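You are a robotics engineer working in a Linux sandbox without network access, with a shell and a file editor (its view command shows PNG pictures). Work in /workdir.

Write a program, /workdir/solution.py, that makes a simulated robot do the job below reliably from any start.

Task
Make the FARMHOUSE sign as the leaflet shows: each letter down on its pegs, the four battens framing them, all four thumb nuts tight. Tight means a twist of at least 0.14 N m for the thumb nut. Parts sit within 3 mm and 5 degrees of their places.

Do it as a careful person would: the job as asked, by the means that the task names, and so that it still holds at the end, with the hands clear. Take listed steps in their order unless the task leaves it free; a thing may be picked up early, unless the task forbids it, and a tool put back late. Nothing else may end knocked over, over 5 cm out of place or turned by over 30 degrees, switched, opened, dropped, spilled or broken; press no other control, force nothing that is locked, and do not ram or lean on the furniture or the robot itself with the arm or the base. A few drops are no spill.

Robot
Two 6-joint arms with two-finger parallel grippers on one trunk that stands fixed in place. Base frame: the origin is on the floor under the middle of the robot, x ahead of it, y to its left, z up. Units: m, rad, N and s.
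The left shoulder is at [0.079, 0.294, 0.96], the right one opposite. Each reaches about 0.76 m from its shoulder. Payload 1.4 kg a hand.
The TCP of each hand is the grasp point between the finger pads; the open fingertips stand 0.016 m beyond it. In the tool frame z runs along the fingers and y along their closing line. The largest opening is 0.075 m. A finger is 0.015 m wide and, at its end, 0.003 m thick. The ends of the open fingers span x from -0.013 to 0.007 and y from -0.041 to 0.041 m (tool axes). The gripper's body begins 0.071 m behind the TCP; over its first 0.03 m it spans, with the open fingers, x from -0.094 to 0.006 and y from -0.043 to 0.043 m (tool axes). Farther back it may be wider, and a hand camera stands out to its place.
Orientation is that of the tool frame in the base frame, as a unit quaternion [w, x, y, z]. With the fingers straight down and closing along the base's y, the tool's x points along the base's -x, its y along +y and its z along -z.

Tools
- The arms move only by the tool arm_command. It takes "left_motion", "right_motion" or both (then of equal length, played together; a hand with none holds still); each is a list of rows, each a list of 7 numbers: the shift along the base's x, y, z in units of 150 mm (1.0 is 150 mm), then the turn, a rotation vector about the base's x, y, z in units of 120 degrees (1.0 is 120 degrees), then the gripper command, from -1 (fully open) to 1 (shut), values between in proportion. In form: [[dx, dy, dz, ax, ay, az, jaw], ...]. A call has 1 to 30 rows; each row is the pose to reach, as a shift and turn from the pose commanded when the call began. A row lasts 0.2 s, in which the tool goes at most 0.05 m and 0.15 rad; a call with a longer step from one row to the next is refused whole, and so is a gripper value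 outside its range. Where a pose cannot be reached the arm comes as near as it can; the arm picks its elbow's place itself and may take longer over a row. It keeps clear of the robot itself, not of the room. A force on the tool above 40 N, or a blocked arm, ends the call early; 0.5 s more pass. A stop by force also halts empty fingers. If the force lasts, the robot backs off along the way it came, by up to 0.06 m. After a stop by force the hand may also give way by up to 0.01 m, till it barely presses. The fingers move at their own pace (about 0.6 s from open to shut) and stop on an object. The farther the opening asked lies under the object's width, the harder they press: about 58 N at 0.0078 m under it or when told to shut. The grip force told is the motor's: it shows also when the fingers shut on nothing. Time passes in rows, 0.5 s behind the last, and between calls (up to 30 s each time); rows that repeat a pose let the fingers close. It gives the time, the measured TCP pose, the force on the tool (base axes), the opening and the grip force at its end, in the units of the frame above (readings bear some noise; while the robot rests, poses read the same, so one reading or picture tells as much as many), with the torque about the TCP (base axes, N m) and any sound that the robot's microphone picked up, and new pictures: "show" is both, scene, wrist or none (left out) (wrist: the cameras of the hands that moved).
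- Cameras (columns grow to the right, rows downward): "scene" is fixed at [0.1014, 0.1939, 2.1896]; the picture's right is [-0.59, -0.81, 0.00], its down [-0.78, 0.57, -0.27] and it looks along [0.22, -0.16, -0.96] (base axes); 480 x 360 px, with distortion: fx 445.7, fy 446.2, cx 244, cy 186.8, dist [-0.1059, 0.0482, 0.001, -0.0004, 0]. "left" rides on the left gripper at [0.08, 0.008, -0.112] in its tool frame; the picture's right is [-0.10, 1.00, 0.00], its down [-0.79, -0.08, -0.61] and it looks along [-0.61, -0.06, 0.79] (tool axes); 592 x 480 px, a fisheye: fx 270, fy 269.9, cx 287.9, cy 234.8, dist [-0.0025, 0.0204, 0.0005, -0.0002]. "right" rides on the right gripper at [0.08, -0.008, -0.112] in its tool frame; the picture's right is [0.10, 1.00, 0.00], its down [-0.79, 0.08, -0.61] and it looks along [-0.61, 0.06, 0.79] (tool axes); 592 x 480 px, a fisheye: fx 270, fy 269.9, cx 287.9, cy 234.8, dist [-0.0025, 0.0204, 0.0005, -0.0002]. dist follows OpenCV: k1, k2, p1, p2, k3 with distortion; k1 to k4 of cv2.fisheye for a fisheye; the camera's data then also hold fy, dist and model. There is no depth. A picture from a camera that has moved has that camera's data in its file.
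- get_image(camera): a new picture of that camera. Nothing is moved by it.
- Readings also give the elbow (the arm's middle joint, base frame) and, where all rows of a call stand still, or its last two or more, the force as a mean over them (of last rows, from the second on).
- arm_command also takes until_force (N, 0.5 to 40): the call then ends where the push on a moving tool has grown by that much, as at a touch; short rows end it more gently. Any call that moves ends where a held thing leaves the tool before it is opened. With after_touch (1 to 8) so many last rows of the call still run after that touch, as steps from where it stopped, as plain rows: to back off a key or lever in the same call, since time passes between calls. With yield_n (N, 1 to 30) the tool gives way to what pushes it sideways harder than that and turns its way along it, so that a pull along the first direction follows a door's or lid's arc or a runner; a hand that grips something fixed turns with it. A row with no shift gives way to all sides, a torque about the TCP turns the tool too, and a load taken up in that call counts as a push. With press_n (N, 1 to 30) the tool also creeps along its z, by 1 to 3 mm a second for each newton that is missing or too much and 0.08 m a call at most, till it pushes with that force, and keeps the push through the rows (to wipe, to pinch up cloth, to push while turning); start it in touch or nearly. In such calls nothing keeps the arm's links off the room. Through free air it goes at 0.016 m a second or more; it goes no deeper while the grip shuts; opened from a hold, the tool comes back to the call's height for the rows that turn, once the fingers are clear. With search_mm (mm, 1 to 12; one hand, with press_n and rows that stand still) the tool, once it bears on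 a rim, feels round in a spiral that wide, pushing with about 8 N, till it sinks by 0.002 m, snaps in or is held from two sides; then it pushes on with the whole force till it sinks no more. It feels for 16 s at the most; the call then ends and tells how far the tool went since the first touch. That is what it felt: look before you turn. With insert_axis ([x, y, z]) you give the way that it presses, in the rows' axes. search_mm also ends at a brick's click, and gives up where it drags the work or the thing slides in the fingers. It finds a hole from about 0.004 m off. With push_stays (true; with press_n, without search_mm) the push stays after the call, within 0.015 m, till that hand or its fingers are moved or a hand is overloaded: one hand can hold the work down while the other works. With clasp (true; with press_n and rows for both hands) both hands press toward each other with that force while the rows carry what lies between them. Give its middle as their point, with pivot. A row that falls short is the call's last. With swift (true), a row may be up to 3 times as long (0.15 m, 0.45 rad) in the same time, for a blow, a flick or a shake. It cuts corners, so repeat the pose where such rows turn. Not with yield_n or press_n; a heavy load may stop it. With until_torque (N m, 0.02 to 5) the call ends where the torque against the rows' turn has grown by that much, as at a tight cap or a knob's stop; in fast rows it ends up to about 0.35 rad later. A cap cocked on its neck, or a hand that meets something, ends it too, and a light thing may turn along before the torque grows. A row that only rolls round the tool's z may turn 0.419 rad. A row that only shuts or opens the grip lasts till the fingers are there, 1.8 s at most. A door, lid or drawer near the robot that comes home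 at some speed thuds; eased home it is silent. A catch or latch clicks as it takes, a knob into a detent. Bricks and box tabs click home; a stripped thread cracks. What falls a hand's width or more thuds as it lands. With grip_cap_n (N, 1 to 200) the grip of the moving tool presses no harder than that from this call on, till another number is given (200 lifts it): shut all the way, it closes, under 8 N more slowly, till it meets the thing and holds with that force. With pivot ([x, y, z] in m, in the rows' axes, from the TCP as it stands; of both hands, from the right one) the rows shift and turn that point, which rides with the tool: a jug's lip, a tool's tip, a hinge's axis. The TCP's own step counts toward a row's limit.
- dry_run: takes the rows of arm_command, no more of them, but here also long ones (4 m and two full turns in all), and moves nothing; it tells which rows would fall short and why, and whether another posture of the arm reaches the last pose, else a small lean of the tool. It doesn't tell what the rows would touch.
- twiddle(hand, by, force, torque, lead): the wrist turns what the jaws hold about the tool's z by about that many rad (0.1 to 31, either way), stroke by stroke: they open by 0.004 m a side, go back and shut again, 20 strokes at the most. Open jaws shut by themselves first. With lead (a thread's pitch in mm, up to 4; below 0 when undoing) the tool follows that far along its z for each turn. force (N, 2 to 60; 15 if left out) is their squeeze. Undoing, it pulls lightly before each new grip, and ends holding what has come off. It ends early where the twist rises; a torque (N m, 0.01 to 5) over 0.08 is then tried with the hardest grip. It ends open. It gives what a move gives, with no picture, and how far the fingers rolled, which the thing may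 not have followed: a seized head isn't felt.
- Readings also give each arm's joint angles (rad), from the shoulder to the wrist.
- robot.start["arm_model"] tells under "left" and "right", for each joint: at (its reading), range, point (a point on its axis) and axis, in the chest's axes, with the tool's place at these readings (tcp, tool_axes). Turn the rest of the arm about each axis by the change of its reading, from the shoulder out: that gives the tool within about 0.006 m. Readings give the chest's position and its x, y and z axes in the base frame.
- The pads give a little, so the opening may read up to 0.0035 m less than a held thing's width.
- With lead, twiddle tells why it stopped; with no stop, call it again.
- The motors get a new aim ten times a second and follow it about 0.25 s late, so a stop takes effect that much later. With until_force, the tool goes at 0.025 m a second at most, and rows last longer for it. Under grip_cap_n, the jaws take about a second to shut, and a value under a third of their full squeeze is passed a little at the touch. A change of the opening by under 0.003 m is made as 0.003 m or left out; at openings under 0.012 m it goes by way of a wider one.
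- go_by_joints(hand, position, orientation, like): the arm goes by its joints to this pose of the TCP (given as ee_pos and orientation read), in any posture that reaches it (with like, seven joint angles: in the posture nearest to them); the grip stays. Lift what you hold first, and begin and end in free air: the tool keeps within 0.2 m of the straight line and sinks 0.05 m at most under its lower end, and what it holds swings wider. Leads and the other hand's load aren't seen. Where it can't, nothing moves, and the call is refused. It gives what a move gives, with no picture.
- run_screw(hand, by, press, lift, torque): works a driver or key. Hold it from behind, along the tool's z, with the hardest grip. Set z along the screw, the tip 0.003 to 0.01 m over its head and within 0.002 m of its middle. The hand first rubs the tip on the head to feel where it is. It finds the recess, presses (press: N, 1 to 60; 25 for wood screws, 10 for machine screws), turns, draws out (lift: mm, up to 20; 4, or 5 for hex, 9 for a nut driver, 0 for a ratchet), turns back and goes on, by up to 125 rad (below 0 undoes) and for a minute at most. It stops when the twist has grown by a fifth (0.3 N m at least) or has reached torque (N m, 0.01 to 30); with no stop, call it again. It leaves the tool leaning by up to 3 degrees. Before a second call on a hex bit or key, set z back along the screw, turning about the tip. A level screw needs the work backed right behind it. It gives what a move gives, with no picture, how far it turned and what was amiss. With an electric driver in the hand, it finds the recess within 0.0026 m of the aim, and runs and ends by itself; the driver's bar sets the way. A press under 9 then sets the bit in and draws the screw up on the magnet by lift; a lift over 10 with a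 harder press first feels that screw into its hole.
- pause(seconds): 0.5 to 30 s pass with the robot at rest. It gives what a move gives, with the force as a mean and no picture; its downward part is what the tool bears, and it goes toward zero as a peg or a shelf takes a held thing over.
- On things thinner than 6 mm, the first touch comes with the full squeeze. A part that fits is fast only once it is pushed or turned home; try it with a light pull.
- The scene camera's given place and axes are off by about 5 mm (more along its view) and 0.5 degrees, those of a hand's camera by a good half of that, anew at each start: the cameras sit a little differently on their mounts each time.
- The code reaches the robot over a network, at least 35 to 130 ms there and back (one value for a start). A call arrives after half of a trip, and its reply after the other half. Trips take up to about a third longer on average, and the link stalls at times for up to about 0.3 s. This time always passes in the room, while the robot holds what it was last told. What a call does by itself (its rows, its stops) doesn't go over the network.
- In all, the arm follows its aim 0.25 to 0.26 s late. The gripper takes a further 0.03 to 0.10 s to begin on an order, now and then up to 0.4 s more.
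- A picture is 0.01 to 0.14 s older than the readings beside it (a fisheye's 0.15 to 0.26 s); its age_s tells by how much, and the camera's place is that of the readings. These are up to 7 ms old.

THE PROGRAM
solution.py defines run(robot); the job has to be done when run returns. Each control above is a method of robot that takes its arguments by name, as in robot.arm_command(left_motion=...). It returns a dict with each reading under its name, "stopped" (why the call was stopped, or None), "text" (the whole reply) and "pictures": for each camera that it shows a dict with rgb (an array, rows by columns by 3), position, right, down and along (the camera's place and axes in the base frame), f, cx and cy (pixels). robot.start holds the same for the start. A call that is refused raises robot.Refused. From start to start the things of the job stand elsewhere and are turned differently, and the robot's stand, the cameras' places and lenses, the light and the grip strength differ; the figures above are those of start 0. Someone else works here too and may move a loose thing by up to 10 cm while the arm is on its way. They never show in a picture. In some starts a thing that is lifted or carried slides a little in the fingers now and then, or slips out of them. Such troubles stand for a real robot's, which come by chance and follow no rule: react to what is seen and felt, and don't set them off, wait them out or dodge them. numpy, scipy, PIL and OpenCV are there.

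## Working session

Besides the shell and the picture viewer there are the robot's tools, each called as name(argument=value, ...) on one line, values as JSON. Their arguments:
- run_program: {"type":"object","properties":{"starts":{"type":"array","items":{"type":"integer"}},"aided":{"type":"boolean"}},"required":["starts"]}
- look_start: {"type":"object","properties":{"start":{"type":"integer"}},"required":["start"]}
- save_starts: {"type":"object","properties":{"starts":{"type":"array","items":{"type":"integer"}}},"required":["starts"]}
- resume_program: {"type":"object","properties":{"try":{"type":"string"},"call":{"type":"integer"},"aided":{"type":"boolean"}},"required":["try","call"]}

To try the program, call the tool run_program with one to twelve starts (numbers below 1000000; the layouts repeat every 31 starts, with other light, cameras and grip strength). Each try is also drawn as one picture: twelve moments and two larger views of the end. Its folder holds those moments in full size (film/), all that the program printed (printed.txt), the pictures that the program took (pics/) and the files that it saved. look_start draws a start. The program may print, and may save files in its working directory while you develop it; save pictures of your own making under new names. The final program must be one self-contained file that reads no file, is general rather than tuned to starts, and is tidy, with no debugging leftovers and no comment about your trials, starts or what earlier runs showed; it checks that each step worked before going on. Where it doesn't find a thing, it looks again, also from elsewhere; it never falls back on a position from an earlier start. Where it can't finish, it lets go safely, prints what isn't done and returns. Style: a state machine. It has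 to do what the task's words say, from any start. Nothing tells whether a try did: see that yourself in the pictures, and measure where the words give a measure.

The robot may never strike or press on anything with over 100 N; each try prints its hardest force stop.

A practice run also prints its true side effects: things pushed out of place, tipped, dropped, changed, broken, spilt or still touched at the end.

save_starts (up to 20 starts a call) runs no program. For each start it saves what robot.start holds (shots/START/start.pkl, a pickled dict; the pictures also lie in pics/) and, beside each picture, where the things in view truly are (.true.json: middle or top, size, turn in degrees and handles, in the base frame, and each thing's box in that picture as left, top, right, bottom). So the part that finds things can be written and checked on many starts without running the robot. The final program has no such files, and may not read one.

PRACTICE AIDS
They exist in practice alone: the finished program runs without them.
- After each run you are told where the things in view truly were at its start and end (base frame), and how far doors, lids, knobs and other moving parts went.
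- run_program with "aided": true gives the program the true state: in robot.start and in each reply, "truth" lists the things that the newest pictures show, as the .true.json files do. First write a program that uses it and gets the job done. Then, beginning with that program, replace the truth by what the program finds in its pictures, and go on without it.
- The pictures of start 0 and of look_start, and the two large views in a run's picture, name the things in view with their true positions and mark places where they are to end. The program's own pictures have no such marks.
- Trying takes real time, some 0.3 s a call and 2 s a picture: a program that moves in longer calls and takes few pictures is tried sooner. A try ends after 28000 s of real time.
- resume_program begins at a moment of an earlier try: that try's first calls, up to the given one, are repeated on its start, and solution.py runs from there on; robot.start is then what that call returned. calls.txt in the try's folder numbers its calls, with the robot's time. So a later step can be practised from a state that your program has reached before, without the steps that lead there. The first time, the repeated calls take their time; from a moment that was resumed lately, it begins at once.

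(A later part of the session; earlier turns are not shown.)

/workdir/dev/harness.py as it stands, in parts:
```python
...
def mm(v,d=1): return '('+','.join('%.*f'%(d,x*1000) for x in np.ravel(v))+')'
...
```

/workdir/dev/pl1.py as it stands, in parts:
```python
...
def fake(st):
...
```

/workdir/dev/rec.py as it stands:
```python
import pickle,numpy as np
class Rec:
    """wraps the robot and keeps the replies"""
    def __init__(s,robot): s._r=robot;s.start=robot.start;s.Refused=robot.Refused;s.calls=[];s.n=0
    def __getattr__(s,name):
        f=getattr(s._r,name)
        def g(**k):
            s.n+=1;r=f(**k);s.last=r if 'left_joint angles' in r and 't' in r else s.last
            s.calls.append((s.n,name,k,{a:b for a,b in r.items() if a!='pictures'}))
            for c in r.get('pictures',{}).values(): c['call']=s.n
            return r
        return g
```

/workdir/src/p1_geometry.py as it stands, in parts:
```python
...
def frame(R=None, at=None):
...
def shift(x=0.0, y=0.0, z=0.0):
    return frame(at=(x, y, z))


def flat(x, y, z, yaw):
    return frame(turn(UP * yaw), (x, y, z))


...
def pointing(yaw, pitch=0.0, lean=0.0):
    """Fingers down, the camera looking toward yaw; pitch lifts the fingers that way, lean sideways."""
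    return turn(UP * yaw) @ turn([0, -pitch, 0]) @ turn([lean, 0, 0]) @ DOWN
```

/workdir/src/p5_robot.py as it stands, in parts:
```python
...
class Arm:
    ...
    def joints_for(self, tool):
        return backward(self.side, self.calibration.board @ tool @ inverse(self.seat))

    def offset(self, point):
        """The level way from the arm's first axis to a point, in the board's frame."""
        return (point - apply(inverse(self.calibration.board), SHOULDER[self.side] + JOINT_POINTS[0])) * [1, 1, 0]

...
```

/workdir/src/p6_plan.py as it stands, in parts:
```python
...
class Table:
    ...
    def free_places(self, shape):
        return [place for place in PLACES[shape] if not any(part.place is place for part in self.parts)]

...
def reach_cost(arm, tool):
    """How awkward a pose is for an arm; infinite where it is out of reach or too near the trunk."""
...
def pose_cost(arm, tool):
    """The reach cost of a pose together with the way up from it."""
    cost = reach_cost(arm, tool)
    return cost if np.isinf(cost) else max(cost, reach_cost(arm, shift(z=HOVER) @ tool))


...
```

```bash
cd /workdir; cat src/p2_shapes.py
```

```text
# ---------------------------------------------------------------- the shapes of the parts

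# An edge is sought in one channel, a mix of red, green and blue; ANY takes any change of colour.
RED, GREEN, TIN, ORANGE, BRASS, LIGHT, DIM, ANY = range(8)
CHANNELS = np.array([(1, 0, 0), (0, 1, 0), (-0.5, 1.5, -2), (-1.3, 1.8, 0), (-1, -1, 2), (1 / 3, 1 / 3, 1 / 3),
                     (-1, 0, 0), (0, 0, 0)])
ANY_CHANGE = np.array([(1 / 3, 1 / 3, 1 / 3), (1.5, -1.5, 0), (0.5, 0.5, -1)])


def arc(x, y, radius, start, end, pieces):
    angles = np.linspace(start, end, pieces + 1) * DEG
    return list(zip(x + radius * np.cos(angles), y + radius * np.sin(angles)))


def twice(points):
    return points + [(-x, -y) for x, y in points]


def box(length, width, x=0.0):
    return [(x + a * length / 2, b * width / 2) for a, b in ((-1, -1), (1, -1), (1, 1), (-1, 1))]


def edges_along(points, channel, step, margin=1.0, closed=True):
    """Samples of a line in mm, as rows: place, direction, channel.

    In the picture the channel has to rise toward the line's right.
    """
    points = np.asarray(points, float)
    rows = []
    for a, b in zip(points if closed else points[:-1], np.roll(points, -1, 0)):
        length = norm(b - a)
        end = min(margin, length / 2)
        count = max(1, round((length - 2 * end) / step))
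        for s in end + (np.arange(count) + 0.5) * (length - 2 * end) / count:
            rows.append(np.r_[(a + s / length * (b - a)) * MM, (b - a) / length, channel])
    return np.array(rows)


def at_height(points, z):
    return np.c_[np.asarray(points, float), np.full(len(points), z)]


def hole_edges(x, y, z, channel):
    return edges_along(at_height(arc(x, y, HOLE / 2, 360, 0, 10)[:-1], z), channel, 2.0)


def moved(edges, M):
    return np.c_[apply(M, edges[:, :3]), edges[:, 3:6] @ M[:3, :3].T, edges[:, 6:]]


class Shape:
    """An outline drawn out to a height, with its origin in the middle."""

    GRID, BORDER = 0.5, 12.0

    def __init__(self, name, kind, loops, height, holes, grips, symmetric=False):
        self.name, self.kind, self.loops, self.symmetric = name, kind, loops, symmetric
        self.height = height * MM
        self.holes = np.array(holes, float) * MM
        self.grips = grips
        self.outline = np.array(loops[0], float) * MM
        self.radius = norm(self.outline, axis=1).max()
        self.corner = np.array(loops[0], float).min(0) - self.BORDER
        columns, rows = (-2 * self.corner / self.GRID + 1).astype(int)
        inside = np.zeros((rows, columns), np.uint8)
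        polygons = [np.int32((np.array(loop) - self.corner) / self.GRID * 16) for loop in loops]
        cv2.fillPoly(inside, polygons, 1, shift=4)
        gap = cv2.distanceTransform(1 - inside, cv2.DIST_L2, 5) - cv2.distanceTransform(inside, cv2.DIST_L2, 5)
        self.gaps = gap * self.GRID * MM
        self.rim = edges_along(at_height(loops[0], -height / 2), ANY, 6.0, 0.0)[:, :3]

    def gap(self, points):
        """The distance of points from the solid, below zero within it."""
        cell = (points[..., :2] / MM - self.corner) / self.GRID
        near = np.clip(cell, 0, np.array(self.gaps.shape[::-1]) - 1)
        index = np.rint(near).astype(int)
        level = self.gaps[index[..., 1], index[..., 0]] + norm(cell - near, axis=-1) * self.GRID * MM
        return np.maximum(level, np.abs(points[..., 2]) - self.height / 2)

    def edges(self, eye):
        """The edges that show from an eye in the part's frame."""
        raise NotImplementedError

    def close_edges(self, eye):
        """The edges for a close look at a part that is known to be there, whatever lies behind it."""
        edges = self.edges(eye)
        return np.c_[edges[:, :6], np.full(len(edges), ANY)]


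WORD = "FARMHOUSE"
HOLE = 6.0
LETTER_PITCH, LETTER_HEIGHT = 60.0, 16.0
BATTEN_WIDTH, BATTEN_HEIGHT = 20.0, 18.0
BOARD_LENGTH, BOARD_WIDTH, BOARD_HEIGHT = 600.0, 134.0, 10.0
STUD_X, STUD_Y = 290.0, 57.0
PEG_HEIGHT, PEG_RADIUS = 14.5 * MM, 2.4 * MM
STUD_HEIGHT, STUD_RADIUS = 28.0 * MM, 2.5 * MM
MAT_HEIGHT = 8.0 * MM
MAT_Z = -BOARD_HEIGHT * MM
TABLE_Z = MAT_Z - MAT_HEIGHT

HALF_S = [(22.2, 16.8), (19, 22.7), (14.8, 26.2), (10.2, 28.3), (5, 29), (-5, 29), (-10.6, 28.1), (-15.6, 25.7),
          (-19.6, 21.8), (-22.2, 16.8), (-23, 11.2), (-22.1, 5.6), (-19.5, 0.5), (-15.6, -3.2), (-10.5, -5.7),
          (-5, -6.3), (5.1, -6.2), (8.9, -7.4), (10.8, -11.4), (8.7, -15.3), (5.1, -16.3), (-5.1, -16.3),
          (-8.7, -15.3), (-10.9, -11.5)]
BOWL = arc(-5, -11, 18, 180, 270, 3) + arc(5, -11, 18, 270, 360, 3)
INNER_BOWL = arc(5, -11, 5, 360, 270, 2) + arc(-5, -11, 5, 270, 180, 2)
OUTLINES = {
    "F": [[(-21.5, -29), (-8.5, -29), (-8.5, -8), (14.5, -8), (14.5, 4), (-8.5, 4), (-8.5, 16), (21.5, 16),
           (21.5, 29), (-21.5, 29)]],
    "A": [[(-24, -29), (-10, -29), (-7.25, -18), (7.25, -18), (10, -29), (24, -29), (8, 29), (-8, 29)],
          [(4.5, -7), (-4.5, -7), (0, 11)]],
    "R": [[(-23, -29), (-10, -29), (-10, -8), (-4, -8), (8, -29), (23, -29), (10.4, -7.1)]
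          + arc(7, 6, 14, -60, 0, 2) + arc(7, 15, 14, 0, 90, 3) + [(-23, 29)],
          [(7, 4), (-10, 4), (-10, 17), (7, 17)]],
    "M": [[(-25, -29), (-12.5, -29), (-12.5, 5), (-4, -19), (4, -19), (12.5, 5), (12.5, -29), (25, -29),
           (25, 29), (10, 29), (0, 0), (-10, 29), (-25, 29)]],
    "H": [twice([(-23, -29), (-10, -29), (-10, -6), (10, -6), (10, -29), (23, -29)])],
    "O": [twice(BOWL), twice(INNER_BOWL)],
    "U": [BOWL + [(23, 29), (10, 29)] + INNER_BOWL + [(-10, 29), (-23, 29)]],
    "S": [twice(HALF_S)],
    "E": [[(-21.5, -29), (21.5, -29), (21.5, -16), (-8.5, -16), (-8.5, -6), (14.5, -6), (14.5, 6), (-8.5, 6),
           (-8.5, 16), (21.5, 16), (21.5, 29), (-21.5, 29)]],
}
LETTER_HOLES = {
    "F": [(-15, -21), (13.5, 22.5)], "A": [(-15, -21), (0, 21)], "R": [(11, -21), (-16.5, 21.5)],
    "M": [(-18.8, -21), (18, 22)], "H": [(-16.5, -21), (16.5, 21)], "O": [(0, -22.5), (0, 22.5)],
    "U": [(0, -22.5), (-16.5, 21)], "S": [(0, -22.5), (0, 22.5)], "E": [(13.5, -22.5), (13.5, 22.5)],
}
# A grip is: x and y of its middle, the direction in which the fingers close (degrees), its width.
LETTER_GRIPS = {
    "F": [(-3.5, -2, 0, 36), (-15, 0, 90, 58)],
    "A": [(9, 0, 90, 58), (-9, 0, 90, 58)],
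    "R": [(-1, 9, 0, 44), (-16, 0, 90, 58)],
    "M": [(0, 0, 0, 50), (-18.5, 0, 90, 58), (18.5, 0, 90, 58)],
    "H": [(0, 0, 0, 46), (-16.5, 0, 90, 58), (16.5, 0, 90, 58)],
    "O": [(0, 0, 0, 46), (0, 0, 90, 58)],
    "U": [(0, 0, 0, 46)],
    "S": [(0, 0, 90, 58), (0, 14, 0, 45), (0, -14, 0, 45)],
    "E": [(-3.5, 0, 0, 36), (-3, 0, 90, 58)],
}


class Letter(Shape):
    def __init__(self, name):
        super().__init__(name, "letter", OUTLINES[name], LETTER_HEIGHT, LETTER_HOLES[name], LETTER_GRIPS[name],
                         symmetric=name in "HOS")
        top = LETTER_HEIGHT / 2
        self.face = np.vstack([edges_along(at_height(loop, top), TIN, 2.0) for loop in self.loops])
        self.bores = np.vstack([hole_edges(x, y, top, TIN) for x, y in LETTER_HOLES[name]])
        self.size = len(self.face) + len(self.bores)

    def edges(self, eye):
        return np.vstack([self.face, self.bores])

    def close_edges(self, eye):
        channels = np.r_[np.full(len(self.face), ANY), np.full(len(self.bores), DIM)]
        return np.c_[self.edges(eye)[:, :6], channels]


LETTERS = {name: Letter(name) for name in WORD}


def letter_place(name):
    """Where a letter belongs, in the board's frame: its top's middle, x along the word."""
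    return shift((WORD.index(name) - 4) * LETTER_PITCH * MM, 0, LETTER_HEIGHT * MM / 2)


BOARD = Shape("board", "board", [box(BOARD_LENGTH, BOARD_WIDTH)], BOARD_HEIGHT, [], [])
PRINT = np.vstack([edges_along(at_height(np.array(loop) + letter_place(name)[:2, 3] / MM, 0), RED, 3.0, 1.5)
                   for name in WORD for loop in OUTLINES[name]])
BOARD_RIM = edges_along(at_height(BOARD.loops[0], 0), GREEN, 4.0, 3.0)
PEGS = np.vstack([apply(letter_place(name), at_height(LETTERS[name].holes, -LETTER_HEIGHT * MM / 2)) for name in WORD])
STUDS = np.array([[a * STUD_X, b * STUD_Y, 0] for a in (-1, 1) for b in (-1, 1)]) * MM
MAT = Shape("mat", "mat", [box(860, 340)], MAT_HEIGHT / MM, [], [])
MAT_PLACE = shift(0, 3 * MM, MAT_Z - MAT_HEIGHT / 2)
MAT_EDGE = MAT_PLACE[1, 3] + MAT.outline[:, 1].max()
PIN = Shape("pin", "pin", [arc(0, 0, 2.5, 0, 360, 8)[:-1]], 2 * PEG_HEIGHT / MM, [], [])
STUD = Shape("stud", "pin", [arc(0, 0, 5.5, 0, 360, 8)[:-1]], 2 * STUD_HEIGHT / MM, [], [])


def board_rim(eye):
    """The board's outline against the mat: its upper edge on the far sides, its lower on the near ones."""
    rim = BOARD_RIM.copy()
    rim[(np.cross(rim[:, 3:6], UP) * (eye - rim[:, :3])).sum(1) > 0, 2] = MAT_Z
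    return rim


def board_edges(eye):
    return np.vstack([PRINT, board_rim(eye)])


class Batten(Shape):
    """A batten with a half lap and a hole at each end; the lap is its lower or its upper half."""

    def __init__(self, name, length, lap_below, grips):
        end, half, top = length / 2, BATTEN_WIDTH / 2, BATTEN_HEIGHT / 2
        holes = [(-end + half, 0), (end - half, 0)]
        super().__init__(name, name, [box(length, BATTEN_WIDTH)], BATTEN_HEIGHT, holes, grips, symmetric=True)
        self.lap_top = 0.0 if lap_below else top
        up, step = (1 if lap_below else -1), end - BATTEN_WIDTH
        self.blocks = np.array([[(-step, -half, -top), (step, half, top)],
                                [(-end, -half, self.lap_top - top), (end, half, self.lap_top)]]) * MM
        profile = np.array([(-end, 0, -top), (end, 0, -top), (end, 0, 0), (step, 0, 0), (step, 0, top),
                            (-step, 0, top), (-step, 0, 0), (-end, 0, 0)])[::up] * [1, 1, up]
        across = np.array([0, 1.0, 0])
        normals = np.cross(across, unit(np.roll(profile, -1, 0) - profile))
        rows = []
        for a, b, normal, before in zip(profile, np.roll(profile, -1, 0), normals, np.roll(normals, 1, 0)):
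            for start, stop, left, right in ((a - half * across, b - half * across, -across, normal),
                                             (b + half * across, a + half * across, across, normal),
                                             (a + half * across, a - half * across, before, normal)):
                line = edges_along([start, stop], ORANGE, 2.0 if norm(stop - start) < 30 else 3.0, 1.5, closed=False)
                rows.append(np.c_[line, np.tile(np.r_[left, right], (len(line), 1))])
        self.corners = np.vstack(rows)
        self.bores = np.vstack([hole_edges(x, y, self.lap_top, DIM) for x, y in holes])

    def crossed(self, points, ways):
        """Which rays from points on the surface pass through the batten."""
        low, high = self.blocks[:, None, 0] + 0.3 * MM, self.blocks[:, None, 1] - 0.3 * MM
        a, b = (low - points) / (ways + 1e-12), (high - points) / (ways + 1e-12)
        return (np.maximum(np.minimum(a, b).max(2), 0) < np.maximum(a, b).min(2)).any(0)

    def edges(self, eye):
        """Outer edges where one face shows, and creases where a side shows below a top."""
        edges, left, right = self.corners[:, :7].copy(), self.corners[:, 7:10], self.corners[:, 10:]
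        sight = unit(eye - edges[:, :3])
        on_left, on_right = (left * sight).sum(1), (right * sight).sum(1)
        outer = (on_left * on_right < 0) & ~self.crossed(edges[:, :3], -sight)
        crease = (np.minimum(on_left, on_right) > 0.15) & (np.maximum(left[:, 2], right[:, 2]) > 0.5)
        edges[np.where(crease, right[:, 2] > 0.5, on_right > 0), 3:6] *= -1
        edges[crease, 6] = DIM
        edges = np.vstack([edges[outer | crease], self.bores])
        return edges[~self.crossed(edges[:, :3], unit(eye - edges[:, :3]))]

    def close_edges(self, eye):
        edges = super().close_edges(eye)
        return edges[np.abs(edges[:, 0] - eye[0]) < 0.25]


SHORT = Batten("short batten", BOARD_WIDTH, True, [(0, 0, 90, BATTEN_WIDTH)])
LONG = Batten("long batten", BOARD_LENGTH, False, [(x, 0, 90, BATTEN_WIDTH) for x in (245, -245, 225, -225)])


class Nut(Shape):
    """A thumb nut: two round bodies, the knob and the collar. It can lie at each of the TILTS."""

    # Radius and height as they show: against a bright ground, black looks smaller than it is.
    PROFILE = [(3, -8.4), (6.9, -8.4), (6.9, -3.7), (10.5, -3.7), (10.5, 5), (8.3, 8), (4, 8.5)]
    TILTS = np.array([0, 54, 90, 122, 180]) * DEG
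    WIDTH = 21 * MM

    def __init__(self):
        super().__init__("thumb nut", "nut", [arc(0, 0, 11, 0, 360, 16)[:-1]], 18.0, [(0, 0)], [])
        self.rings = [at_height(arc(0, 0, radius, 0, 360, 24)[:-1], z) for radius, z in self.PROFILE]
        self.bodies = [np.vstack(self.rings[3:]), np.vstack(self.rings[1:3])]
        self.rim = np.vstack(self.bodies)[::2] * 1.06 * MM
        self.bore = edges_along(self.rings[0][::-2], LIGHT, 1.0, 0.0)

    def edges(self, eye):
        """The outline against what lies behind, and the bore if that shows."""
        ahead = unit(eye)
        right = unit(np.cross([0.36, 0.48, 0.8] if abs(ahead[2]) < 0.3 else [1, 0, 0], ahead))
        plane = np.array([right, np.cross(ahead, right)])

        def on_plane(points):
            return np.float32((points - eye) @ plane.T / ((eye - points) @ ahead)[:, None] * norm(eye) / MM)

        hulls = [body[cv2.convexHull(on_plane(body * MM), returnPoints=False)[:, 0]] for body in self.bodies]
        rows = [self.bore] if ahead[2] < -0.5 else []
        for own, other in (hulls, hulls[::-1]):
            edges, cover = edges_along(own, LIGHT, 1.5, 0.0), on_plane(other * MM)
            rows.append(edges[[cv2.pointPolygonTest(cover, at.tolist(), True) < -0.3 for at in on_plane(edges[:, :3])]])
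        return np.vstack(rows)


NUT = Nut()


def floor_at(point):
    """The height of the board, the mat or the table under a point."""
    for solid, place, height in ((BOARD, np.eye(4), 0.0), (MAT, MAT_PLACE, MAT_Z)):
        if (np.abs(point[:2] - place[:2, 3]) < solid.outline.max(0) + 3 * MM).all():
            return height
    return TABLE_Z


def lying(shape, R, point, way=UP):
    """The pose, turned by R, in which a part touches its floor, on a line through a point."""
    def at(floor):
        return point + way * (floor - (shape.rim @ R[2]).min() - point[2]) / way[2]

    return frame(R, at(floor_at(at(MAT_Z))))


def resting(shape, pose, eye=None):
    """The pose in which a part lies squarely on its floor, if it nearly does; it keeps its line of sight."""
    centre, tilt = pose[:3, 3], tilt_of(pose)
    stable = NUT.TILTS[np.abs(NUT.TILTS - tilt).argmin()] if shape is NUT else 0.0
    R = turn(unit(np.cross(UP, pose[:3, 2])) * (stable - tilt)) @ pose[:3, :3]
    rest = lying(shape, R, centre, UP if eye is None else eye - centre)
    return pose if abs(rest[2, 3] - centre[2]) > 13 * MM or (shape is not NUT and tilt > 4 * DEG) else rest


def post_edges(feet, radius, low, high, channel, eye):
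    """The two sides of upright round posts, as they show from the eye."""
    rows = []
    for foot in feet:
        toward = unit((eye - foot) * [1, 1, 0])
        across = np.cross(UP, toward)
        for z in np.arange(low, high, 2 * MM):
            for sign in (1, -1):
                rows.append(np.r_[foot + sign * radius * across + z * UP, sign * UP, channel])
    return np.array(rows)


# One finger in the tool's frame, with the jaws shut: the outer edge on the camera's side, and the
# far edge of its pad.
FINGER_BACK = np.array([(6.5, 2.0, 15.6), (6.5, 2.9, 12), (6.5, 4.9, 0), (6.5, 7, -12), (6.5, 12.9, -26),
                        (6.5, 18.2, -38), (6.5, 24, -56)])
FINGER_PAD = np.array([(4.5, 0, 16), (-4.5, 0, 16), (-8.5, 0, 13), (-21.5, 0.4, -0.5), (-35.5, 1.3, -16),
                       (-52, 2.2, -34)])


def finger_edges(opening):
    rows = []
    for sign in (1, -1):
        for line, way in ((FINGER_BACK[:-1], -sign), (FINGER_PAD[:-1], sign)):
            line = (line + [0, opening / MM / 2, 0]) * [1, sign, 1]
            rows.append(edges_along(line[::way], LIGHT, 1.5, 0.3, closed=False))
    return np.vstack(rows)


def nominal_mount(side):
    """The hand camera in the tool's frame."""
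    s = 1 if side == "left" else -1
    u, _, v = np.linalg.svd(np.array([[-0.0985 * s, 0.995, 0], [-0.787, -0.078 * s, -0.612],
                                      [-0.609, -0.060 * s, 0.791]]).T)
    return frame(u @ v, (0.08, 0.008 * s, -0.1113))
```

```bash
cd /workdir; cat src/p4_find.py; cat dev/pl1.py dev/pl7.py dev/j1.py dev/dv.py
```

```text
# ---------------------------------------------------------------- finding the parts

CELL = 2 * MM
LYING = np.array([8 * MM, 8 * MM, 8 * MM, 0.25, 0.25, 0.25])
LYING_LONG = np.array([8 * MM, 8 * MM, 3 * MM, 0.1, 0.008, 0.05])
TEMPLATES = {}


def ramp(value, low, high):
    return np.clip((value - low) / (high - low), 0, 1)


def level_grid(view, z, around, reach):
    """The picture from above on a grid of CELL, with its axes and where it is in sight."""
    steps = np.arange(-round(reach / CELL) * 2, round(reach / CELL) * 2) * CELL / 2
    rgb, seen = view.from_above(around[0] + steps, around[1] + steps, z)
    size = (len(steps) // 2,) * 2
    seen = cv2.resize(seen.astype(np.float32), size, interpolation=cv2.INTER_AREA) > 0.9
    steps = steps[::2] + CELL / 4
    return np.maximum(cv2.resize(rgb, size, interpolation=cv2.INTER_AREA), 0), seen, around[0] + steps, around[1] + steps


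def templates(shape):
    """The inward directions along a shape's top outline, at every turn."""
    if shape.name not in TEMPLATES:
        edges = np.vstack([edges_along(at_height(loop, 0), TIN, 1.0, 0.0) for loop in shape.loops])
        half = int(shape.radius / CELL) + 2
        TEMPLATES[shape.name] = []
        for yaw in np.arange(0, 180 if shape.symmetric else 360, 10) * DEG:
            turned = moved(edges, flat(0, 0, 0, yaw))
            cells = np.rint(turned[:, :2] / CELL).astype(int) + half
            image = np.zeros((2 * half + 1, 2 * half + 1, 2), np.float32)
            np.add.at(image, (cells[:, 1], cells[:, 0]), np.c_[-turned[:, 4], turned[:, 3]] / len(edges))
            TEMPLATES[shape.name].append((yaw, image))
    return TEMPLATES[shape.name]


def peaks(score, count, apart, least):
    score = score.copy()
    for _ in range(count):
        _, best, _, (column, row) = cv2.minMaxLoc(score)
        if best < least:
            return
        yield row, column
        cv2.circle(score, (column, row), apart, 0, -1)


def fit_lying(view, shape, pose, solids=()):
    """Fits a part that lies about level at a pose, or leans over an edge there."""
    pixel = norm(view.eye - pose[:3, 3]) / view.lens["f"]
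    wide = float(np.clip(4 * MM / pixel, 4, 9))
    reaches = (wide, wide * 0.7, 3, 2, 2)
    best = view.fit(shape.edges, pose, LYING_LONG if shape is LONG else LYING, reaches, solids)
    if 0.4 < best.share < 0.88 and shape is not LONG:
        for angle in np.arange(0, 360, 60) * DEG:
            leaning = pose @ small([0, 0, 0, 0.3 * np.cos(angle), 0.3 * np.sin(angle), 0])
            fit = view.fit(shape.edges, pose, LYING, reaches, solids, start=leaning)
            if fit.count > best.count + 2:
                best = fit
    return best


def find_letters(view, names, mat, around, reach, tries=2):
    """Yields (name, fit) for what looks like one of these letters, lying face up."""
    top = mat + LETTER_HEIGHT * MM - 2 * MM
    rgb, seen, xs, ys = level_grid(view, top, around, reach)
    r, g, b = cv2.split(rgb + 10)
    tin = ramp(b / g, 0.88, 1.0) * ramp(r / g, 0.82, 0.94) * ramp(r / g, 1.45, 1.25) * ramp(b, 35, 70) * seen
    image = cv2.GaussianBlur(np.log(b) + 0.5 * tin.astype(np.float32), (0, 0), 0.8)
    slope = np.dstack([cv2.Sobel(image, -1, 1, 0), cv2.Sobel(image, -1, 0, 1)]) / 8
    slope *= cv2.erode(seen.astype(np.uint8), np.ones((3, 3)))[..., None] / (norm(slope, axis=2, keepdims=True) + 0.05)
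    likely = cv2.blur(tin, (21, 21)) > 0.12
    if not likely.any():
        return
    left, upper, width, height = cv2.boundingRect(likely.astype(np.uint8))
    for name in names:
        shape = LETTERS[name]
        half = len(templates(shape)[0][1]) // 2
        window = np.pad(slope, ((half, half), (half, half), (0, 0)))[upper:upper + height + 2 * half,
                                                                    left:left + width + 2 * half]
        scores = np.array([cv2.matchTemplate(window, image, cv2.TM_CCORR) for _, image in templates(shape)])
        scores *= likely[upper:upper + height, left:left + width]
        for row, column in peaks(scores.max(0), tries, 12, 0.28):
            yaw = templates(shape)[scores[:, row, column].argmax()][0]
            pose = flat(xs[left + column], ys[upper + row], top - shape.height / 2, yaw)
            fit = fit_lying(view, shape, pose)
            if fit.share > 0.6 and fit.count > 0.45 * shape.size:
                yield name, fit


def find_battens(view, shape, mat, around, reach, yaws):
    """Yields fits for what looks like a batten of this shape, turned by one of the yaws."""
    middle = mat + shape.height / 2
    rgb, seen, xs, ys = level_grid(view, middle, around, reach)
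    r, g, _ = cv2.split(rgb + 5)
    orange = ((2 * ramp(r / g, 1.18, 1.34) - 1) * seen).astype(np.float32)
    if (orange > 0.5).sum() < 300:
        return
    length = round(2 * shape.outline[:, 0].max() / CELL)
    margin = length // 2
    orange = np.pad(orange, margin)
    centre = (len(orange) - 1) / 2

    def total(image, along, across):
        return cv2.boxFilter(image, -1, (along, across), normalize=False, borderType=cv2.BORDER_CONSTANT)

    best, best_yaw = np.zeros_like(orange), np.zeros_like(orange)
    for yaw in yaws:
        spin = cv2.getRotationMatrix2D((centre, centre), yaw / DEG, 1)
        turned = cv2.warpAffine(orange, spin, orange.shape)
        caps = total(turned, length + 24, 7) - total(turned, length + 6, 7)
        sides = total(turned, length, 29) - total(turned, length, 23)
        score = (total(turned, length - 4, 7) - 2 * caps - 0.5 * sides) / 7
        score = cv2.warpAffine(score, spin, orange.shape, flags=cv2.WARP_INVERSE_MAP)
        best_yaw[score > best] = yaw
        best = np.maximum(best, score)
    for _ in range(3):
        _, score, _, (column, row) = cv2.minMaxLoc(best)
        if score < (100 if shape is SHORT else 170):
            return
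        pose = flat(xs[0] + (column - margin) * CELL, ys[0] + (row - margin) * CELL, middle, best_yaw[row, column])
        span = 2 * margin * pose[:2, 0]
        cv2.line(best, np.int32([column, row] - span), np.int32([column, row] + span), 0, 25)
        fit = max((fit_lying(view, shape, pose @ shift(slide * MM)) for slide in (0, -6, 6)), key=lambda f: f.count)
        if fit.share > 0.6 and holes_seen(view, shape, fit.pose):
            yield fit


def holes_seen(view, shape, pose):
    """How many of a batten's holes show as dark spots where they should."""
    seen = 0
    for x, y in shape.holes / MM:
        spots = at_height([(x, y)] + arc(x, y, 6.5, 0, 360, 8)[:-1], shape.lap_top)
        spots = apply(pose, spots * MM)
        if view.shows(spots).all():
            red = sample(view.rgb, view.pixels(spots)[:, None])[:, 0, 0]
            seen += red[0] < 0.8 * np.median(red[1:])
    return seen


def fit_nut(view, pose, solids=(), reaches=(8, 5, 3, 2, 2)):
    """Fits a nut that lies about as at a pose."""
    rolls = 0.15 if 20 * DEG < tilt_of(pose) < 160 * DEG else 0.01
    level = frame(at=pose[:3, 3])
    turned = inverse(level) @ pose
    fit = view.fit(lambda eye: moved(NUT.edges(eye @ turned[:3, :3]), turned), level,
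                   [7 * MM, 7 * MM, 1.8 * MM, 0.02, 0.02, rolls], reaches, solids)
    fit.pose = fit.pose @ turned
    return fit


def fit_nut_nearby(view, pose, solids=()):
    """Fits a nut at a pose or at the darkest round spot near it; its top may shine, so also above that spot."""
    centre = pose[:3, 3]
    ahead = unit(view.eye - centre)
    right = unit(np.cross(UP, ahead) + 1e-9)
    steps, above = np.arange(-34, 35) * MM, np.cross(ahead, right)
    points = centre + steps[:, None] * right + steps[:, None, None] * above
    radii = np.hypot(*np.mgrid[-15:16, -15:16])
    around, within = np.abs(radii - 14) < 1.5, radii < 9.5
    score = cv2.matchTemplate(np.log(np.maximum(sample(view.level, view.pixels(points)), 15)),
                              np.float32(around / around.sum() - within / within.sum()), cv2.TM_CCORR)
    column, row = cv2.minMaxLoc(score)[3]
    spots = points[row + 15, column + 15] + np.outer([0, 3 * MM, 6 * MM], above)
    spots += (spots - view.eye) * (centre[2] - spots[:, 2:]) / (spots - view.eye)[:, 2:]
    return max((fit_nut(view, frame(pose[:3, :3], at), solids, (6, 4, 3, 2, 2)) for at in (centre, *spots)),
               key=lambda fit: fit.closeness)


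def fit_nut_all_ways(view, centre, solids=()):
    """Fits a nut near a point in each of the ways in which it can lie."""
    centre = fit_nut_nearby(view, frame(at=centre), solids).pose[:3, 3]
    return [fit_nut(view, frame(turn(UP * yaw) @ turn([0, tilt, 0]), centre), solids, (5, 3, 2, 2))
            for tilt in NUT.TILTS for yaw in ([0] if tilt in (0, np.pi) else np.arange(0, 360, 20) * DEG)]


def nut_likeness(view, fit):
    """How well a fit explains a nut: its outline is close, and each of its faces is evenly shaded."""
    rings = [view.pixels(apply(fit.pose, ring * MM)) for ring in NUT.rings]
    corner = np.vstack(rings).min(0) - 3
    columns, rows = (np.vstack(rings).max(0) + 3 - corner).astype(int)
    grid = np.dstack(np.meshgrid(np.arange(columns), np.arange(rows)))
    shade = np.log(np.maximum(sample(view.rgb, grid + corner).mean(2), 0) + 15)
    faces = [rings[:1], rings[1:2]] + [rings[index:index + 2] for index in range(1, 5)] + [rings[5:]]
    labels = np.zeros((rows, columns), np.uint8)
    for label, face in list(enumerate(faces, 1))[::1 if apply(inverse(fit.pose), view.eye)[2] > 0 else -1]:
        cv2.fillConvexPoly(labels, cv2.convexHull(np.int32((np.vstack(face) - corner) * 16)), label, shift=4)
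    inner = cv2.erode(labels, np.ones((7, 7))) > 0
    terms = (labels[inner][:, None] == np.arange(1, 8))[:, :, None] * np.c_[grid[inner], np.ones(inner.sum())][:, None]
    terms = terms.reshape(-1, 21)
    rest = shade[inner] - terms @ np.linalg.lstsq(terms, shade[inner], rcond=None)[0]
    return fit.closeness - 0.3 * np.log(np.sqrt(np.sum(rest ** 2) / (inner.sum() + 1)) + 0.01)


def find_nuts(view, mat, around, reach):
    """Yields fits for round black things of a nut's size."""
    rgb, seen, xs, ys = level_grid(view, mat + 6 * MM, around, reach)
    r, g, b = cv2.split(rgb + 5)
    ground = ((b < 0.95 * g) & (r < 1.3 * g) & (g > 60) & seen).astype(np.float32)
    ground_near = cv2.blur(ground, (25, 25))
    level = cv2.blur(g * ground, (25, 25)) / (ground_near + 1e-3)
    dark = (np.maximum(r, g) < np.where((r > 0.93 * g) & (b > 0.86 * g), 0.8, 0.55) * level) & seen & (ground_near > 0.3)
    dark = cv2.morphologyEx(dark.astype(np.uint8), cv2.MORPH_OPEN, cv2.getStructuringElement(cv2.MORPH_ELLIPSE, (7, 7)))
    _, _, stats, centres = cv2.connectedComponentsWithStats(dark)
    for (*_, area), (column, row) in zip(stats[1:], centres[1:]):
        if 50 < area < 330:
            pose = resting(NUT, shift(xs[0] + column * CELL, ys[0] + row * CELL, mat + 6 * MM), view.eye)
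            fit = fit_nut(view, pose)
            if 0.35 < fit.share < 0.8:
                fit = max(fit_nut_all_ways(view, pose[:3, 3]), key=lambda fit: fit.share)
            if fit.share > 0.6 and fit.count > 20:
                yield fit


def fit_board(view, doubt, reaches, solids=(), landmarks=()):
    """Fits the tool's pose to the board and to (shape, pose) landmarks on it.

    The doubt is the covariance of that pose in the tool's axes.
    """
    def edges(eye):
        return np.vstack([board_edges(eye), post_edges(PEGS, PEG_RADIUS, 4 * MM, 11 * MM, BRASS, eye),
                          post_edges(STUDS, STUD_RADIUS, 3 * MM, 26 * MM, ANY, eye)])

    rows = [view.visible_edges(edges, np.eye(4), solids)]
    for shape, pose in landmarks:
        others = [solid for solid in solids if solid[1] is not pose]
        rows.append(moved(view.visible_edges(shape.edges, pose, others)[::2], pose))
    fit = view.align(moved(np.vstack(rows), inverse(view.tool)), inverse(view.mount), np.linalg.inv(doubt), reaches)
    fit.pose = view.tool @ inverse(view.mount @ fit.pose)
    return fit


def find_board(view, height):
    """The board's pose from its dark shape on the mat and its print, or None; the view is in the base frame."""
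    cell = 4 * MM
    along, across = np.arange(-0.6, 0.6, cell), np.arange(-0.3, 0.3, cell)
    middle = np.array([view.eye[0] + 0.15, 0])
    width, length = round(BOARD_WIDTH * MM / cell), round(BOARD_LENGTH * MM / cell)
    rgb, seen = view.from_above(middle[0] + across, middle[1] + along, height)
    r, g, _ = cv2.split(np.maximum(rgb, 1))
    dark = (ramp(g / np.percentile(g[seen], 70), 0.75, 0.5) * ramp(r / g, 1.9, 1.6) - 0.5) * seen
    maps = np.dstack([dark, ramp(r / g, 1.1, 1.0) * ramp(g, 40, 70) * seen]).astype(np.float32)
    yaws, scores = np.arange(-12, 13, 2) * DEG, []
    for yaw in yaws:
        spin = cv2.getRotationMatrix2D((len(across) / 2, len(along) / 2), yaw / DEG, 1)
        turned = cv2.warpAffine(maps, spin, dark.shape[::-1])
        inner = cv2.boxFilter(turned, -1, (width, length), normalize=False)
        ring = cv2.boxFilter(turned, -1, (width + 8, length + 16), normalize=False) - inner
        scores.append(inner[..., 0] - inner[..., 1] + ring[..., 1] - ring[..., 0])
    scores = np.array(scores)
    loose = np.array([0.03, 0.03, 0.01, 0.04, 0.04, 0.1])
    for row, column in peaks(scores.max(0), 3, width // 2, 1):
        yaw = yaws[scores[:, row, column].argmax()]
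        guess = flat(*(middle + turn(UP * yaw)[:2, :2] @ [across[column], along[row]]), height, yaw - np.pi / 2)
        for slide in (0, 12, -12, 24, -24, 36, -36, 48, -48, 60, -60):
            fit = view.fit(board_rim, guess @ shift(slide * MM), loose, (8, 8, 8, 5, 3))
            fit = view.fit(board_edges, fit.pose, loose, (8, 6, 4, 2, 2))
            if fit.share > 0.8 and fit.count > 300:
                return fit.pose
    return None


def colour_gains(view):
    """Gains that give the mat beside the board its usual colour, or None."""
    spots = [(x, y) for x in np.arange(-0.3, 0.3, 0.01) for y in (-0.085, -0.078, 0.078)]
    spots = at_height(spots, MAT_Z)
    spots = spots[view.shows(spots)]
    if len(spots) < 30:
        return None
    colours = sample(view.rgb, view.pixels(spots)[:, None])[:, 0] + 1
    return np.array([0.8, 1, 0.89]) / np.median(colours / colours[:, 1:2], axis=0)


from lay import *
def fake(st):
    B,T=layout(st);cal=Calibration();cal.state[:4]=[*B[:3,3],yaw_of(B)]
    arms=[Arm(s,cal,{s+'_joint angles':[0,0,0,1.57,1.57,1.57,0],s+'_opening':.075,s+'_moment':[0,0,0]}) for s in SIDES]
    tb=Table()
    for t in T:
        n=t['name'];sh=LETTERS[n[4].upper()] if 'letter' in n else SHORT if 'short' in n else LONG if 'long' in n else NUT if 'nut' in n else None
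        if sh is None: continue
        M=inverse(B)@flat(*t['centre'],t['yaw']*DEG)
        if t['tilt']>3 and sh is not NUT:
            q=apply(inverse(MAT_PLACE),M[:3,3])[:2];o=np.abs(q)-MAT.outline.max(0);d=np.zeros(3);d[o.argmax()]=np.sign(q[o.argmax()])
            M[:3,:3]=turn(np.cross(UP,d)*t['tilt']*DEG)@M[:3,:3]
        ps=[p for p in tb.parts if p.shape is sh and p.pose is None]
        if ps and not any(p.pose is not None and p.covers(sh,M) for p in tb.parts): ps[0].pose=M;ps[0].merit=100
    return tb,arms,Planner(tb,arms)
def desc(pl):
    return '%s%s:%s%.1f'%(pl.part.shape.name[0] if pl.part.shape.kind=='letter' else pl.part.shape.name[:2],'' if pl.place is not None else '*',''.join(a.side[0]+('p' if h.pressed else '') for a,h in pl.holds.items()),pl.cost)
if __name__=='__main__':
  for st in (map(int,sys.argv[1:]) if sys.argv[1:] else range(31)):
    tb,arms,P=fake(st);t0=time.time();o=[]
    for k in range(30):
        ps=[p for p in tb.open_parts() if p.pose is not None and p.shape is not NUT]
        if not ps:
            un=[p for p in tb.open_parts() if p.shape is not NUT]
            if not un: break
            for p in un: p.place=tb.free_places(p.shape)[0];p.pose=p.place;o.append('?'+p.shape.name[:2])
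            continue
        ps.sort(key=lambda p:abs(PLACES[p.shape][0][0,3])+(p.pose[1,3] if p.shape is LONG else 0));pl=None
        for p in ps:
            pl=P.direct(p,p.pose)
            if pl and pl.cost<2.5: break
        else:
            pls=[x for x in(P.plan(p) for p in ps) if x];pl=min(pls,key=lambda x:x.cost,default=None)
        if pl is None: o.append('STUCK'+str([p.shape.name for p in ps]));break
        o.append(desc(pl));pl.part.pose=pl.goal;pl.part.place=pl.place
    print(st,*o,'%.0fs'%(time.time()-t0),flush=True)
from pl1 import *
from harness import mm
for st in map(int,sys.argv[1:]):
    tb,arms,P=fake(st)
    for p in tb.parts:
        if p.shape is not NUT: p.place=tb.free_places(p.shape)[0];p.pose=p.place
    for p in [p for p in tb.parts if p.shape is NUT and p.pose is not None]:
        at=p.pose[:3,3]*[1,1,0];p.pose=lying(NUT,np.eye(3),at);o=[];t0=time.time();r=min(norm(a.offset(at)) for a in arms)
        if r<.63: continue
        for i in range(6):
            pu=P.pull(p)
            if pu:
                a,T,w=pu;o.append('PULL %s p%.0f yaw%.0f elbow%.2f w%s'%(a.side[0],np.arccos(-T[2,2])/DEG,np.arctan2(T[1,2],T[0,2])/DEG,a.joints_for(T)[2],mm(w[:2],0)));p.pose=lying(NUT,np.eye(3),p.pose[:3,3]+w);continue
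            pl=P.plan(p)
            if not pl: o.append('NONE');break
            (a,h),=pl.holds.items();T=p.pose@h.coming;G=pl.goal@h.tool
            o.append('%s%.0f p%.0f/%.0f%s t%.0f'%(a.side[0],pl.cost,np.arccos(-T[2,2])/DEG,np.arccos(-G[2,2])/DEG,mm(pl.goal[:2,3],0),tilt_of(pl.goal)/DEG));break
        print(st,'x%.2f'%arms[0].calibration.state[0],mm(at[:2],0),'r%.3f'%r,' | '.join(o),'%.0fs'%(time.time()-t0),flush=True)
from dv import *
from harness import loads,mm
def job(run,n=None):
    d=sorted(glob.glob('/workdir/runs/'+run+'*'))[0];C=pickle.load(open(d+'/ck.pkl','rb'));n=n or max(C);return loads(C[n][3])
if __name__=='__main__':
  for r in('019_start0','019_start2','019_start8','019_start3','019_start5'):
    j=job(r);print(r)
    for p in j.table.open_parts():
        print(' ',p.shape.name,p.pose is not None and (mm(p.pose[:3,3]),yaw_of(p.pose)/DEG,tilt_of(p.pose)/DEG),p.failures)
        if p.pose is None: continue
        pk=list(j.planner.picks(p,p.pose));print('   picks',[[(a.side[0],len(o),round(o[0][0],1),round(o[0][1].lean/DEG)) for a,o in x.items()] for x in pk])
        for x in pk[:1]:
            for goal,pl in j.planner.goals(p.shape):
                print('   put',mm(goal[:3,3]),[(a.side[0],min(j.planner.put_cost(a,p,goal,h.tool,h.width) for c,h in o),min(pose_cost(a,goal@h.tool) for c,h in o)) for a,o in x.items()])
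    print('  nuts',[mm(p.pose[:3,3],0) for p in j.table.parts if p.shape is NUT and p.pose is not None])
import glob,pickle,json,sys,time
for _f in sorted(glob.glob('/workdir/src/p[0-9]*.py')): exec(compile(open(_f).read(),_f,'exec'))
from base import save,gam,loadpic,truth,campose
np.set_printoptions(precision=4,suppress=True,linewidth=170)
def draw(view,items,s=2,crop=None,g=0.7):
    im=cv2.resize(gam(np.asarray(view.lens['rgb']),g),None,fx=s,fy=s,interpolation=cv2.INTER_CUBIC)
    for pts,col in items:
        for u in view.pixels(pts):
            if abs(u).max()<2000: cv2.circle(im,tuple((((u+.5)*s-.5)*4).round().astype(int)),3,col,-1,cv2.LINE_AA,2)
    if crop is not None:
        u=view.pixels(np.asarray(crop[0],float));im=cv2.getRectSubPix(im,crop[1],(float(u[0]*s),float(u[1]*s)))
    return im
def tile(ims,n):
    ims=list(ims)+[ims[0]*0]*(-len(ims)%n);return np.vstack([np.hstack(ims[i:i+n]) for i in range(0,len(ims),n)])
```

```bash
cd /workdir; cp -r src old/src_028; cd dev; cat lay.py nh4.py; cat > sw1.py <<'E'
from pl1 import *
from harness import mm
rows=[]
for st in range(31):
    tb,arms,P=fake(st)
    for p in tb.parts:
        if p.shape is not NUT: p.place=tb.free_places(p.shape)[0];p.pose=p.place
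        else: p.pose=None
    for place in PLACES[NUT]:
        arm=max(arms,key=lambda a:a.outward*place[0,3]);r=norm(arm.offset(place[:3,3]));o=''
        for pitch in (0,10,20,30,40):
            G=frame(pointing(0,pitch*DEG))@frame(at=-PAD)
            def tool(yaw):
                t=place@flat(0,0,0,yaw)@G;return shift(z=STROKE_HEIGHT-t[2,3])@t
            ys=np.arange(-60,270,4)*DEG
            def ok(y):
                q=arm.joints_for(tool(y));return JOINT_HIGH[5]-abs(q[5])>.18 and np.isfinite(reach_cost(arm,tool(y)))
            oks=np.array([ok(y) for y in ys]);ok2=np.array([np.isfinite(pose_cost(arm,tool(y))) for y in ys])&oks
            def rng(m): return '%d..%d%s'%(ys[m].min()/DEG,ys[m].max()/DEG,'' if (np.diff(np.where(m)[0])==1).all() else '!') if m.any() else '-'
            o+=' | p%d %s (%s) e%.2f'%(pitch,rng(oks),rng(ok2),arm.joints_for(tool(NUT_YAW))[2])
        rows.append((r,'%d %s r%.3f%s'%(st,mm(place[:2,3],0),r,o)))
rows.sort()
for r,s in rows[:4]+rows[60:62]+rows[-22:]: print(s)
print(JOINT_LOW)
E
python3 sw1.py
```

```text
from dv import *
SP=pickle.load(open('/workdir/dev/startposes.pkl','rb'))
def layout(st):
    """board pose and parts in the base frame from the truth"""
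    Bs=[]
    for h in SIDES:
        c=loadpic(f'/workdir/shots/{st}/pics/000_{h}.png');tool,g=SP[st,h]
        Bs.append(campose(c)@inverse(tool@nominal_mount(h)))
    T=truth(st);L=[t for t in T if t['name']=='long batten']
    x=np.mean([B[0,3] for B in Bs]);y=np.mean([B[1,3] for B in Bs]);yaw=np.mean([yaw_of(B) for B in Bs])
    return flat(x,y,0.748,yaw),T
if __name__=='__main__':
    ims=[]
    for st in range(31):
        B,T=layout(st);s=520
        im=np.full((360,640,3),255,np.uint8)
        def px(P): P=np.asarray(P);return np.int32(np.c_[320-P[:,1]*s-20,360-(P[:,0]-0.13)*s])
        def poly(P,c,th=1): cv2.polylines(im,[px(P)],True,c,th)
        poly(apply(B@MAT_PLACE,at_height(MAT.outline,0)),(0,160,0));poly(apply(B,at_height(BOARD.outline,0)),(90,60,20))
        for t in T:
            M=flat(*t['centre'],t['yaw']*DEG);n=t['name']
            if 'letter' in n: sh=LETTERS[n[4].upper()];c=(0,0,200)
            elif 'short' in n: sh=SHORT;c=(220,100,0)
            elif 'long' in n: sh=LONG;c=(220,100,0)
            elif 'nut' in n: sh=NUT;c=(0,0,0)
            else: continue
            poly(apply(M,at_height(sh.outline,0)),c if t['tilt']<3 else (255,0,255),1 if t['tilt']<3 else 2)
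        for sd in SIDES:
            o=SHOULDER[sd]+[0.06,0,0];a=np.linspace(-np.pi/2,np.pi/2,60)
            cv2.polylines(im,[px(o+0.49*np.c_[np.cos(a),np.sin(a),0*a])],False,(170,170,170),1)
        cv2.putText(im,str(st),(5,20),0,0.7,(0,0,0),2);ims.append(im)
    save('lay0',tile(ims[:12],3));save('lay1',tile(ims[12:24],3));save('lay2',tile(ims[24:],3))
from dv import *
from harness import note,mm,ST
import dv
def logways():
    f0=dv.fit_nut_all_ways
    def f(view,c,solids=()):
        fits=f0(view,c,solids)
        if ST[0]=='inspect':
            cl=np.array([nut_likeness(view,x) for x in fits]);cl-=cl.max()
            note('    ways a%.0f'%(np.arccos(unit(view.eye-c)[2])/DEG),mm(c,0),'c%.2f'%max(x.closeness for x in fits),'%.2f'%cl[0],*['%.2f@%d'%(cl[1+18*i:19+18*i].max(),20*cl[1+18*i:19+18*i].argmax()) for i in range(3)],'%.2f'%cl[-1])
        return fits
    dv.fit_nut_all_ways=f
def hook(job,R):
    job.wake();job.calibrate();job.survey()
    def op(s): return [p for p in s.parts if p.shape is NUT and not(p.inspected and tilt_of(p.pose)<.3) and p.failures<5]
    Table.open_parts=op
    def tighten(s): return None
    Job.tighten=tighten
    job.run(job.choose)
22 (-290,-57) r0.231 | p0 -44..188 (-44..188) e0.80 | p10 -36..180 (-36..180) e0.92 | p20 -28..172 (-28..172) e1.03 | p30 -16..164! (-16..164!) e1.11 | p40 -8..156! (-8..156!) e1.18
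22 (290,-57) r0.251 | p0 -36..192 (-36..192) e0.70 | p10 -28..188 (-28..188) e0.84 | p20 -20..180 (-20..180) e0.96 | p30 -12..172 (-12..172) e1.07 | p40 -4..164! (-4..164!) e1.16
10 (290,-57) r0.267 | p0 -48..180 (-48..180) e0.66 | p10 -40..176 (-40..176) e0.77 | p20 -32..168 (-32..168) e0.87 | p30 -24..160 (-24..160) e0.94 | p40 -16..152! (-16..152!) e1.00
10 (-290,-57) r0.270 | p0 -52..176 (-52..176) e0.66 | p10 -44..172 (-44..172) e0.76 | p20 -36..164 (-36..164) e0.84 | p30 -28..156 (-28..156) e0.90 | p40 -20..148! (-20..148!) e0.94
9 (290,-57) r0.390 | p0 -24..200 (-24..200) e-0.03 | p10 -20..192 (-20..192) e0.18 | p20 -16..188 (-16..188) e0.36 | p30 -8..184 (-8..184) e0.53 | p40 -4..176 (-4..176) e0.67
23 (290,-57) r0.390 | p0 -16..208 (-16..208) e-0.05 | p10 -12..204 (-12..204) e0.18 | p20 -8..196 (-8..196) e0.38 | p30 0..192 (0..192) e0.57 | p40 4..184 (4..184) e0.73
25 (-290,57) r0.471 | p0 -20..204 (-20..204) e-0.73 | p10 -16..200 (-16..200) e-0.36 | p20 -8..196 (-8..196) e-0.09 | p30 -4..188 (-4..188) e0.14 | p40 0..184 (0..184) e0.33
6 (-290,57) r0.471 | p0 -32..188 (-32..188) e-0.65 | p10 -28..184 (-28..184) e-0.36 | p20 -24..180 (-24..180) e-0.14 | p30 -20..176 (-20..176) e0.04 | p40 -16..168 (-16..168) e0.19
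1 (290,57) r0.471 | p0 -36..188 (-36..188) e-0.64 | p10 -32..184 (-32..184) e-0.36 | p20 -24..180 (-24..180) e-0.14 | p30 -20..172 (-20..172) e0.03 | p40 -16..168 (-16..168) e0.18
20 (-290,57) r0.472 | p0 -32..188 (-32..188) e-0.66 | p10 -28..184 (-28..184) e-0.37 | p20 -24..180 (-24..180) e-0.14 | p30 -20..176 (-20..176) e0.04 | p40 -16..168 (-16..168) e0.19
29 (-290,57) r0.473 | p0 -24..196 (-24..196) e-0.73 | p10 -20..192 (-20..192) e-0.38 | p20 -16..188 (-16..188) e-0.12 | p30 -12..184 (-12..184) e0.09 | p40 -4..180 (-4..180) e0.27
13 (290,57) r0.475 | p0 -40..180 (-40..180) e-0.65 | p10 -36..176 (-36..176) e-0.39 | p20 -32..172 (-32..172) e-0.19 | p30 -28..168 (-28..168) e-0.03 | p40 -20..164 (-20..164) e0.10
6 (290,57) r0.478 | p0 -32..192 (-32..192!) e-0.75 | p10 -28..188 (-28..188) e-0.42 | p20 -24..180 (-24..180) e-0.18 | p30 -16..176 (-16..176) e0.02 | p40 -12..172 (-12..172) e0.18
12 (290,57) r0.480 | p0 -32..188 (-32..188!) e-0.76 | p10 -28..184 (-28..184) e-0.43 | p20 -24..180 (-24..180) e-0.19 | p30 -20..176 (-20..176) e-0.00 | p40 -12..172 (-12..172) e0.16
27 (-290,57) r0.481 | p0 -32..188 (-32..188!) e-0.78 | p10 -28..184 (-28..184) e-0.44 | p20 -24..180 (-24..180) e-0.20 | p30 -20..176 (-20..176) e-0.00 | p40 -12..172 (-12..172) e0.16
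16 (290,57) r0.482 | p0 -28..192! (-28..192!) e-0.82 | p10 -24..188 (-24..188) e-0.45 | p20 -20..184 (-20..184) e-0.20 | p30 -16..180 (-16..180) e0.00 | p40 -12..172 (-12..172) e0.18
8 (290,57) r0.485 | p0 -36..184! (-36..184!) e-0.80 | p10 -32..180 (-32..180) e-0.48 | p20 -28..176 (-28..176) e-0.25 | p30 -24..172 (-24..172) e-0.07 | p40 -16..168 (-16..168) e0.09
17 (-290,57) r0.488 | p0 -24..196! (-24..196!) e-0.97 | p10 -20..196 (-20..196) e-0.51 | p20 -16..188 (-16..188) e-0.22 | p30 -8..184 (-8..184) e0.01 | p40 -4..180 (-4..180) e0.20
1 (-290,57) r0.488 | p0 -36..184! (-36..184!) e-0.86 | p10 -32..180 (-32..180) e-0.51 | p20 -28..176 (-28..176) e-0.27 | p30 -24..172 (-24..172) e-0.09 | p40 -16..168 (-16..168) e0.06
8 (-290,57) r0.494 | p0 -36..184! (-36..184!) e-0.93 | p10 -36..180 (-36..180) e-0.56 | p20 -28..176 (-28..176) e-0.33 | p30 -24..168 (-24..168) e-0.14 | p40 -20..164 (-20..164) e0.00
16 (-290,57) r0.498 | p0 -32..188! (-32..188!) e-1.13 | p10 -28..184 (-28..184) e-0.61 | p20 -24..180 (-24..180) e-0.33 | p30 -20..176 (-16..176) e-0.11 | p40 -12..172 (-12..168) e0.07
13 (-290,57) r0.500 | p0 -40..180! (-40..180!) e-1.04 | p10 -36..176 (-36..176) e-0.63 | p20 -32..172 (-32..172) e-0.39 | p30 -28..168 (-28..164) e-0.21 | p40 -24..164 (-20..160) e-0.07
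5 (290,57) r0.503 | p0 -16..204! (-16..204!) e-1.33 | p10 -12..200 (-12..200) e-0.67 | p20 -8..196 (-8..196) e-0.31 | p30 -4..192 (0..188) e-0.05 | p40 4..184 (4..184) e0.16
9 (290,57) r0.504 | p0 -24..196! (-24..196!) e-1.33 | p10 -20..192 (-20..192) e-0.67 | p20 -16..188 (-16..188) e-0.34 | p30 -12..184 (-8..180) e-0.09 | p40 -4..180 (0..176) e0.11
23 (290,57) r0.504 | p0 -16..204! (-16..204!) e-1.33 | p10 -12..200 (-12..200) e-0.67 | p20 -8..196 (-8..196) e-0.31 | p30 -4..192 (0..188) e-0.05 | p40 4..184 (4..184) e0.17
9 (-290,57) r0.506 | p0 -24..196! (-24..196!) e-1.33 | p10 -20..192 (-20..192) e-0.70 | p20 -16..188 (-16..188) e-0.36 | p30 -12..180 (-8..176) e-0.12 | p40 -4..176 (-4..172) e0.08
5 (-290,57) r0.517 | p0 -20..200! (-20..200!) e-1.33 | p10 -16..196 (-16..196) e-0.85 | p20 -4..188 (4..180) e-0.43 | p30 0..180 (4..176) e-0.15 | p40 4..176 (8..176) e0.07
23 (-290,57) r0.525 | p0 -16..200! (-16..200!) e-1.33 | p10 - (-) e-1.01 | p20 8..176 (12..168) e-0.50 | p30 8..176 (12..172) e-0.20 | p40 8..176 (12..172) e0.03
[-1.9    -1.     -1.0306 -3.098  -1.5272 -2.0508]
```

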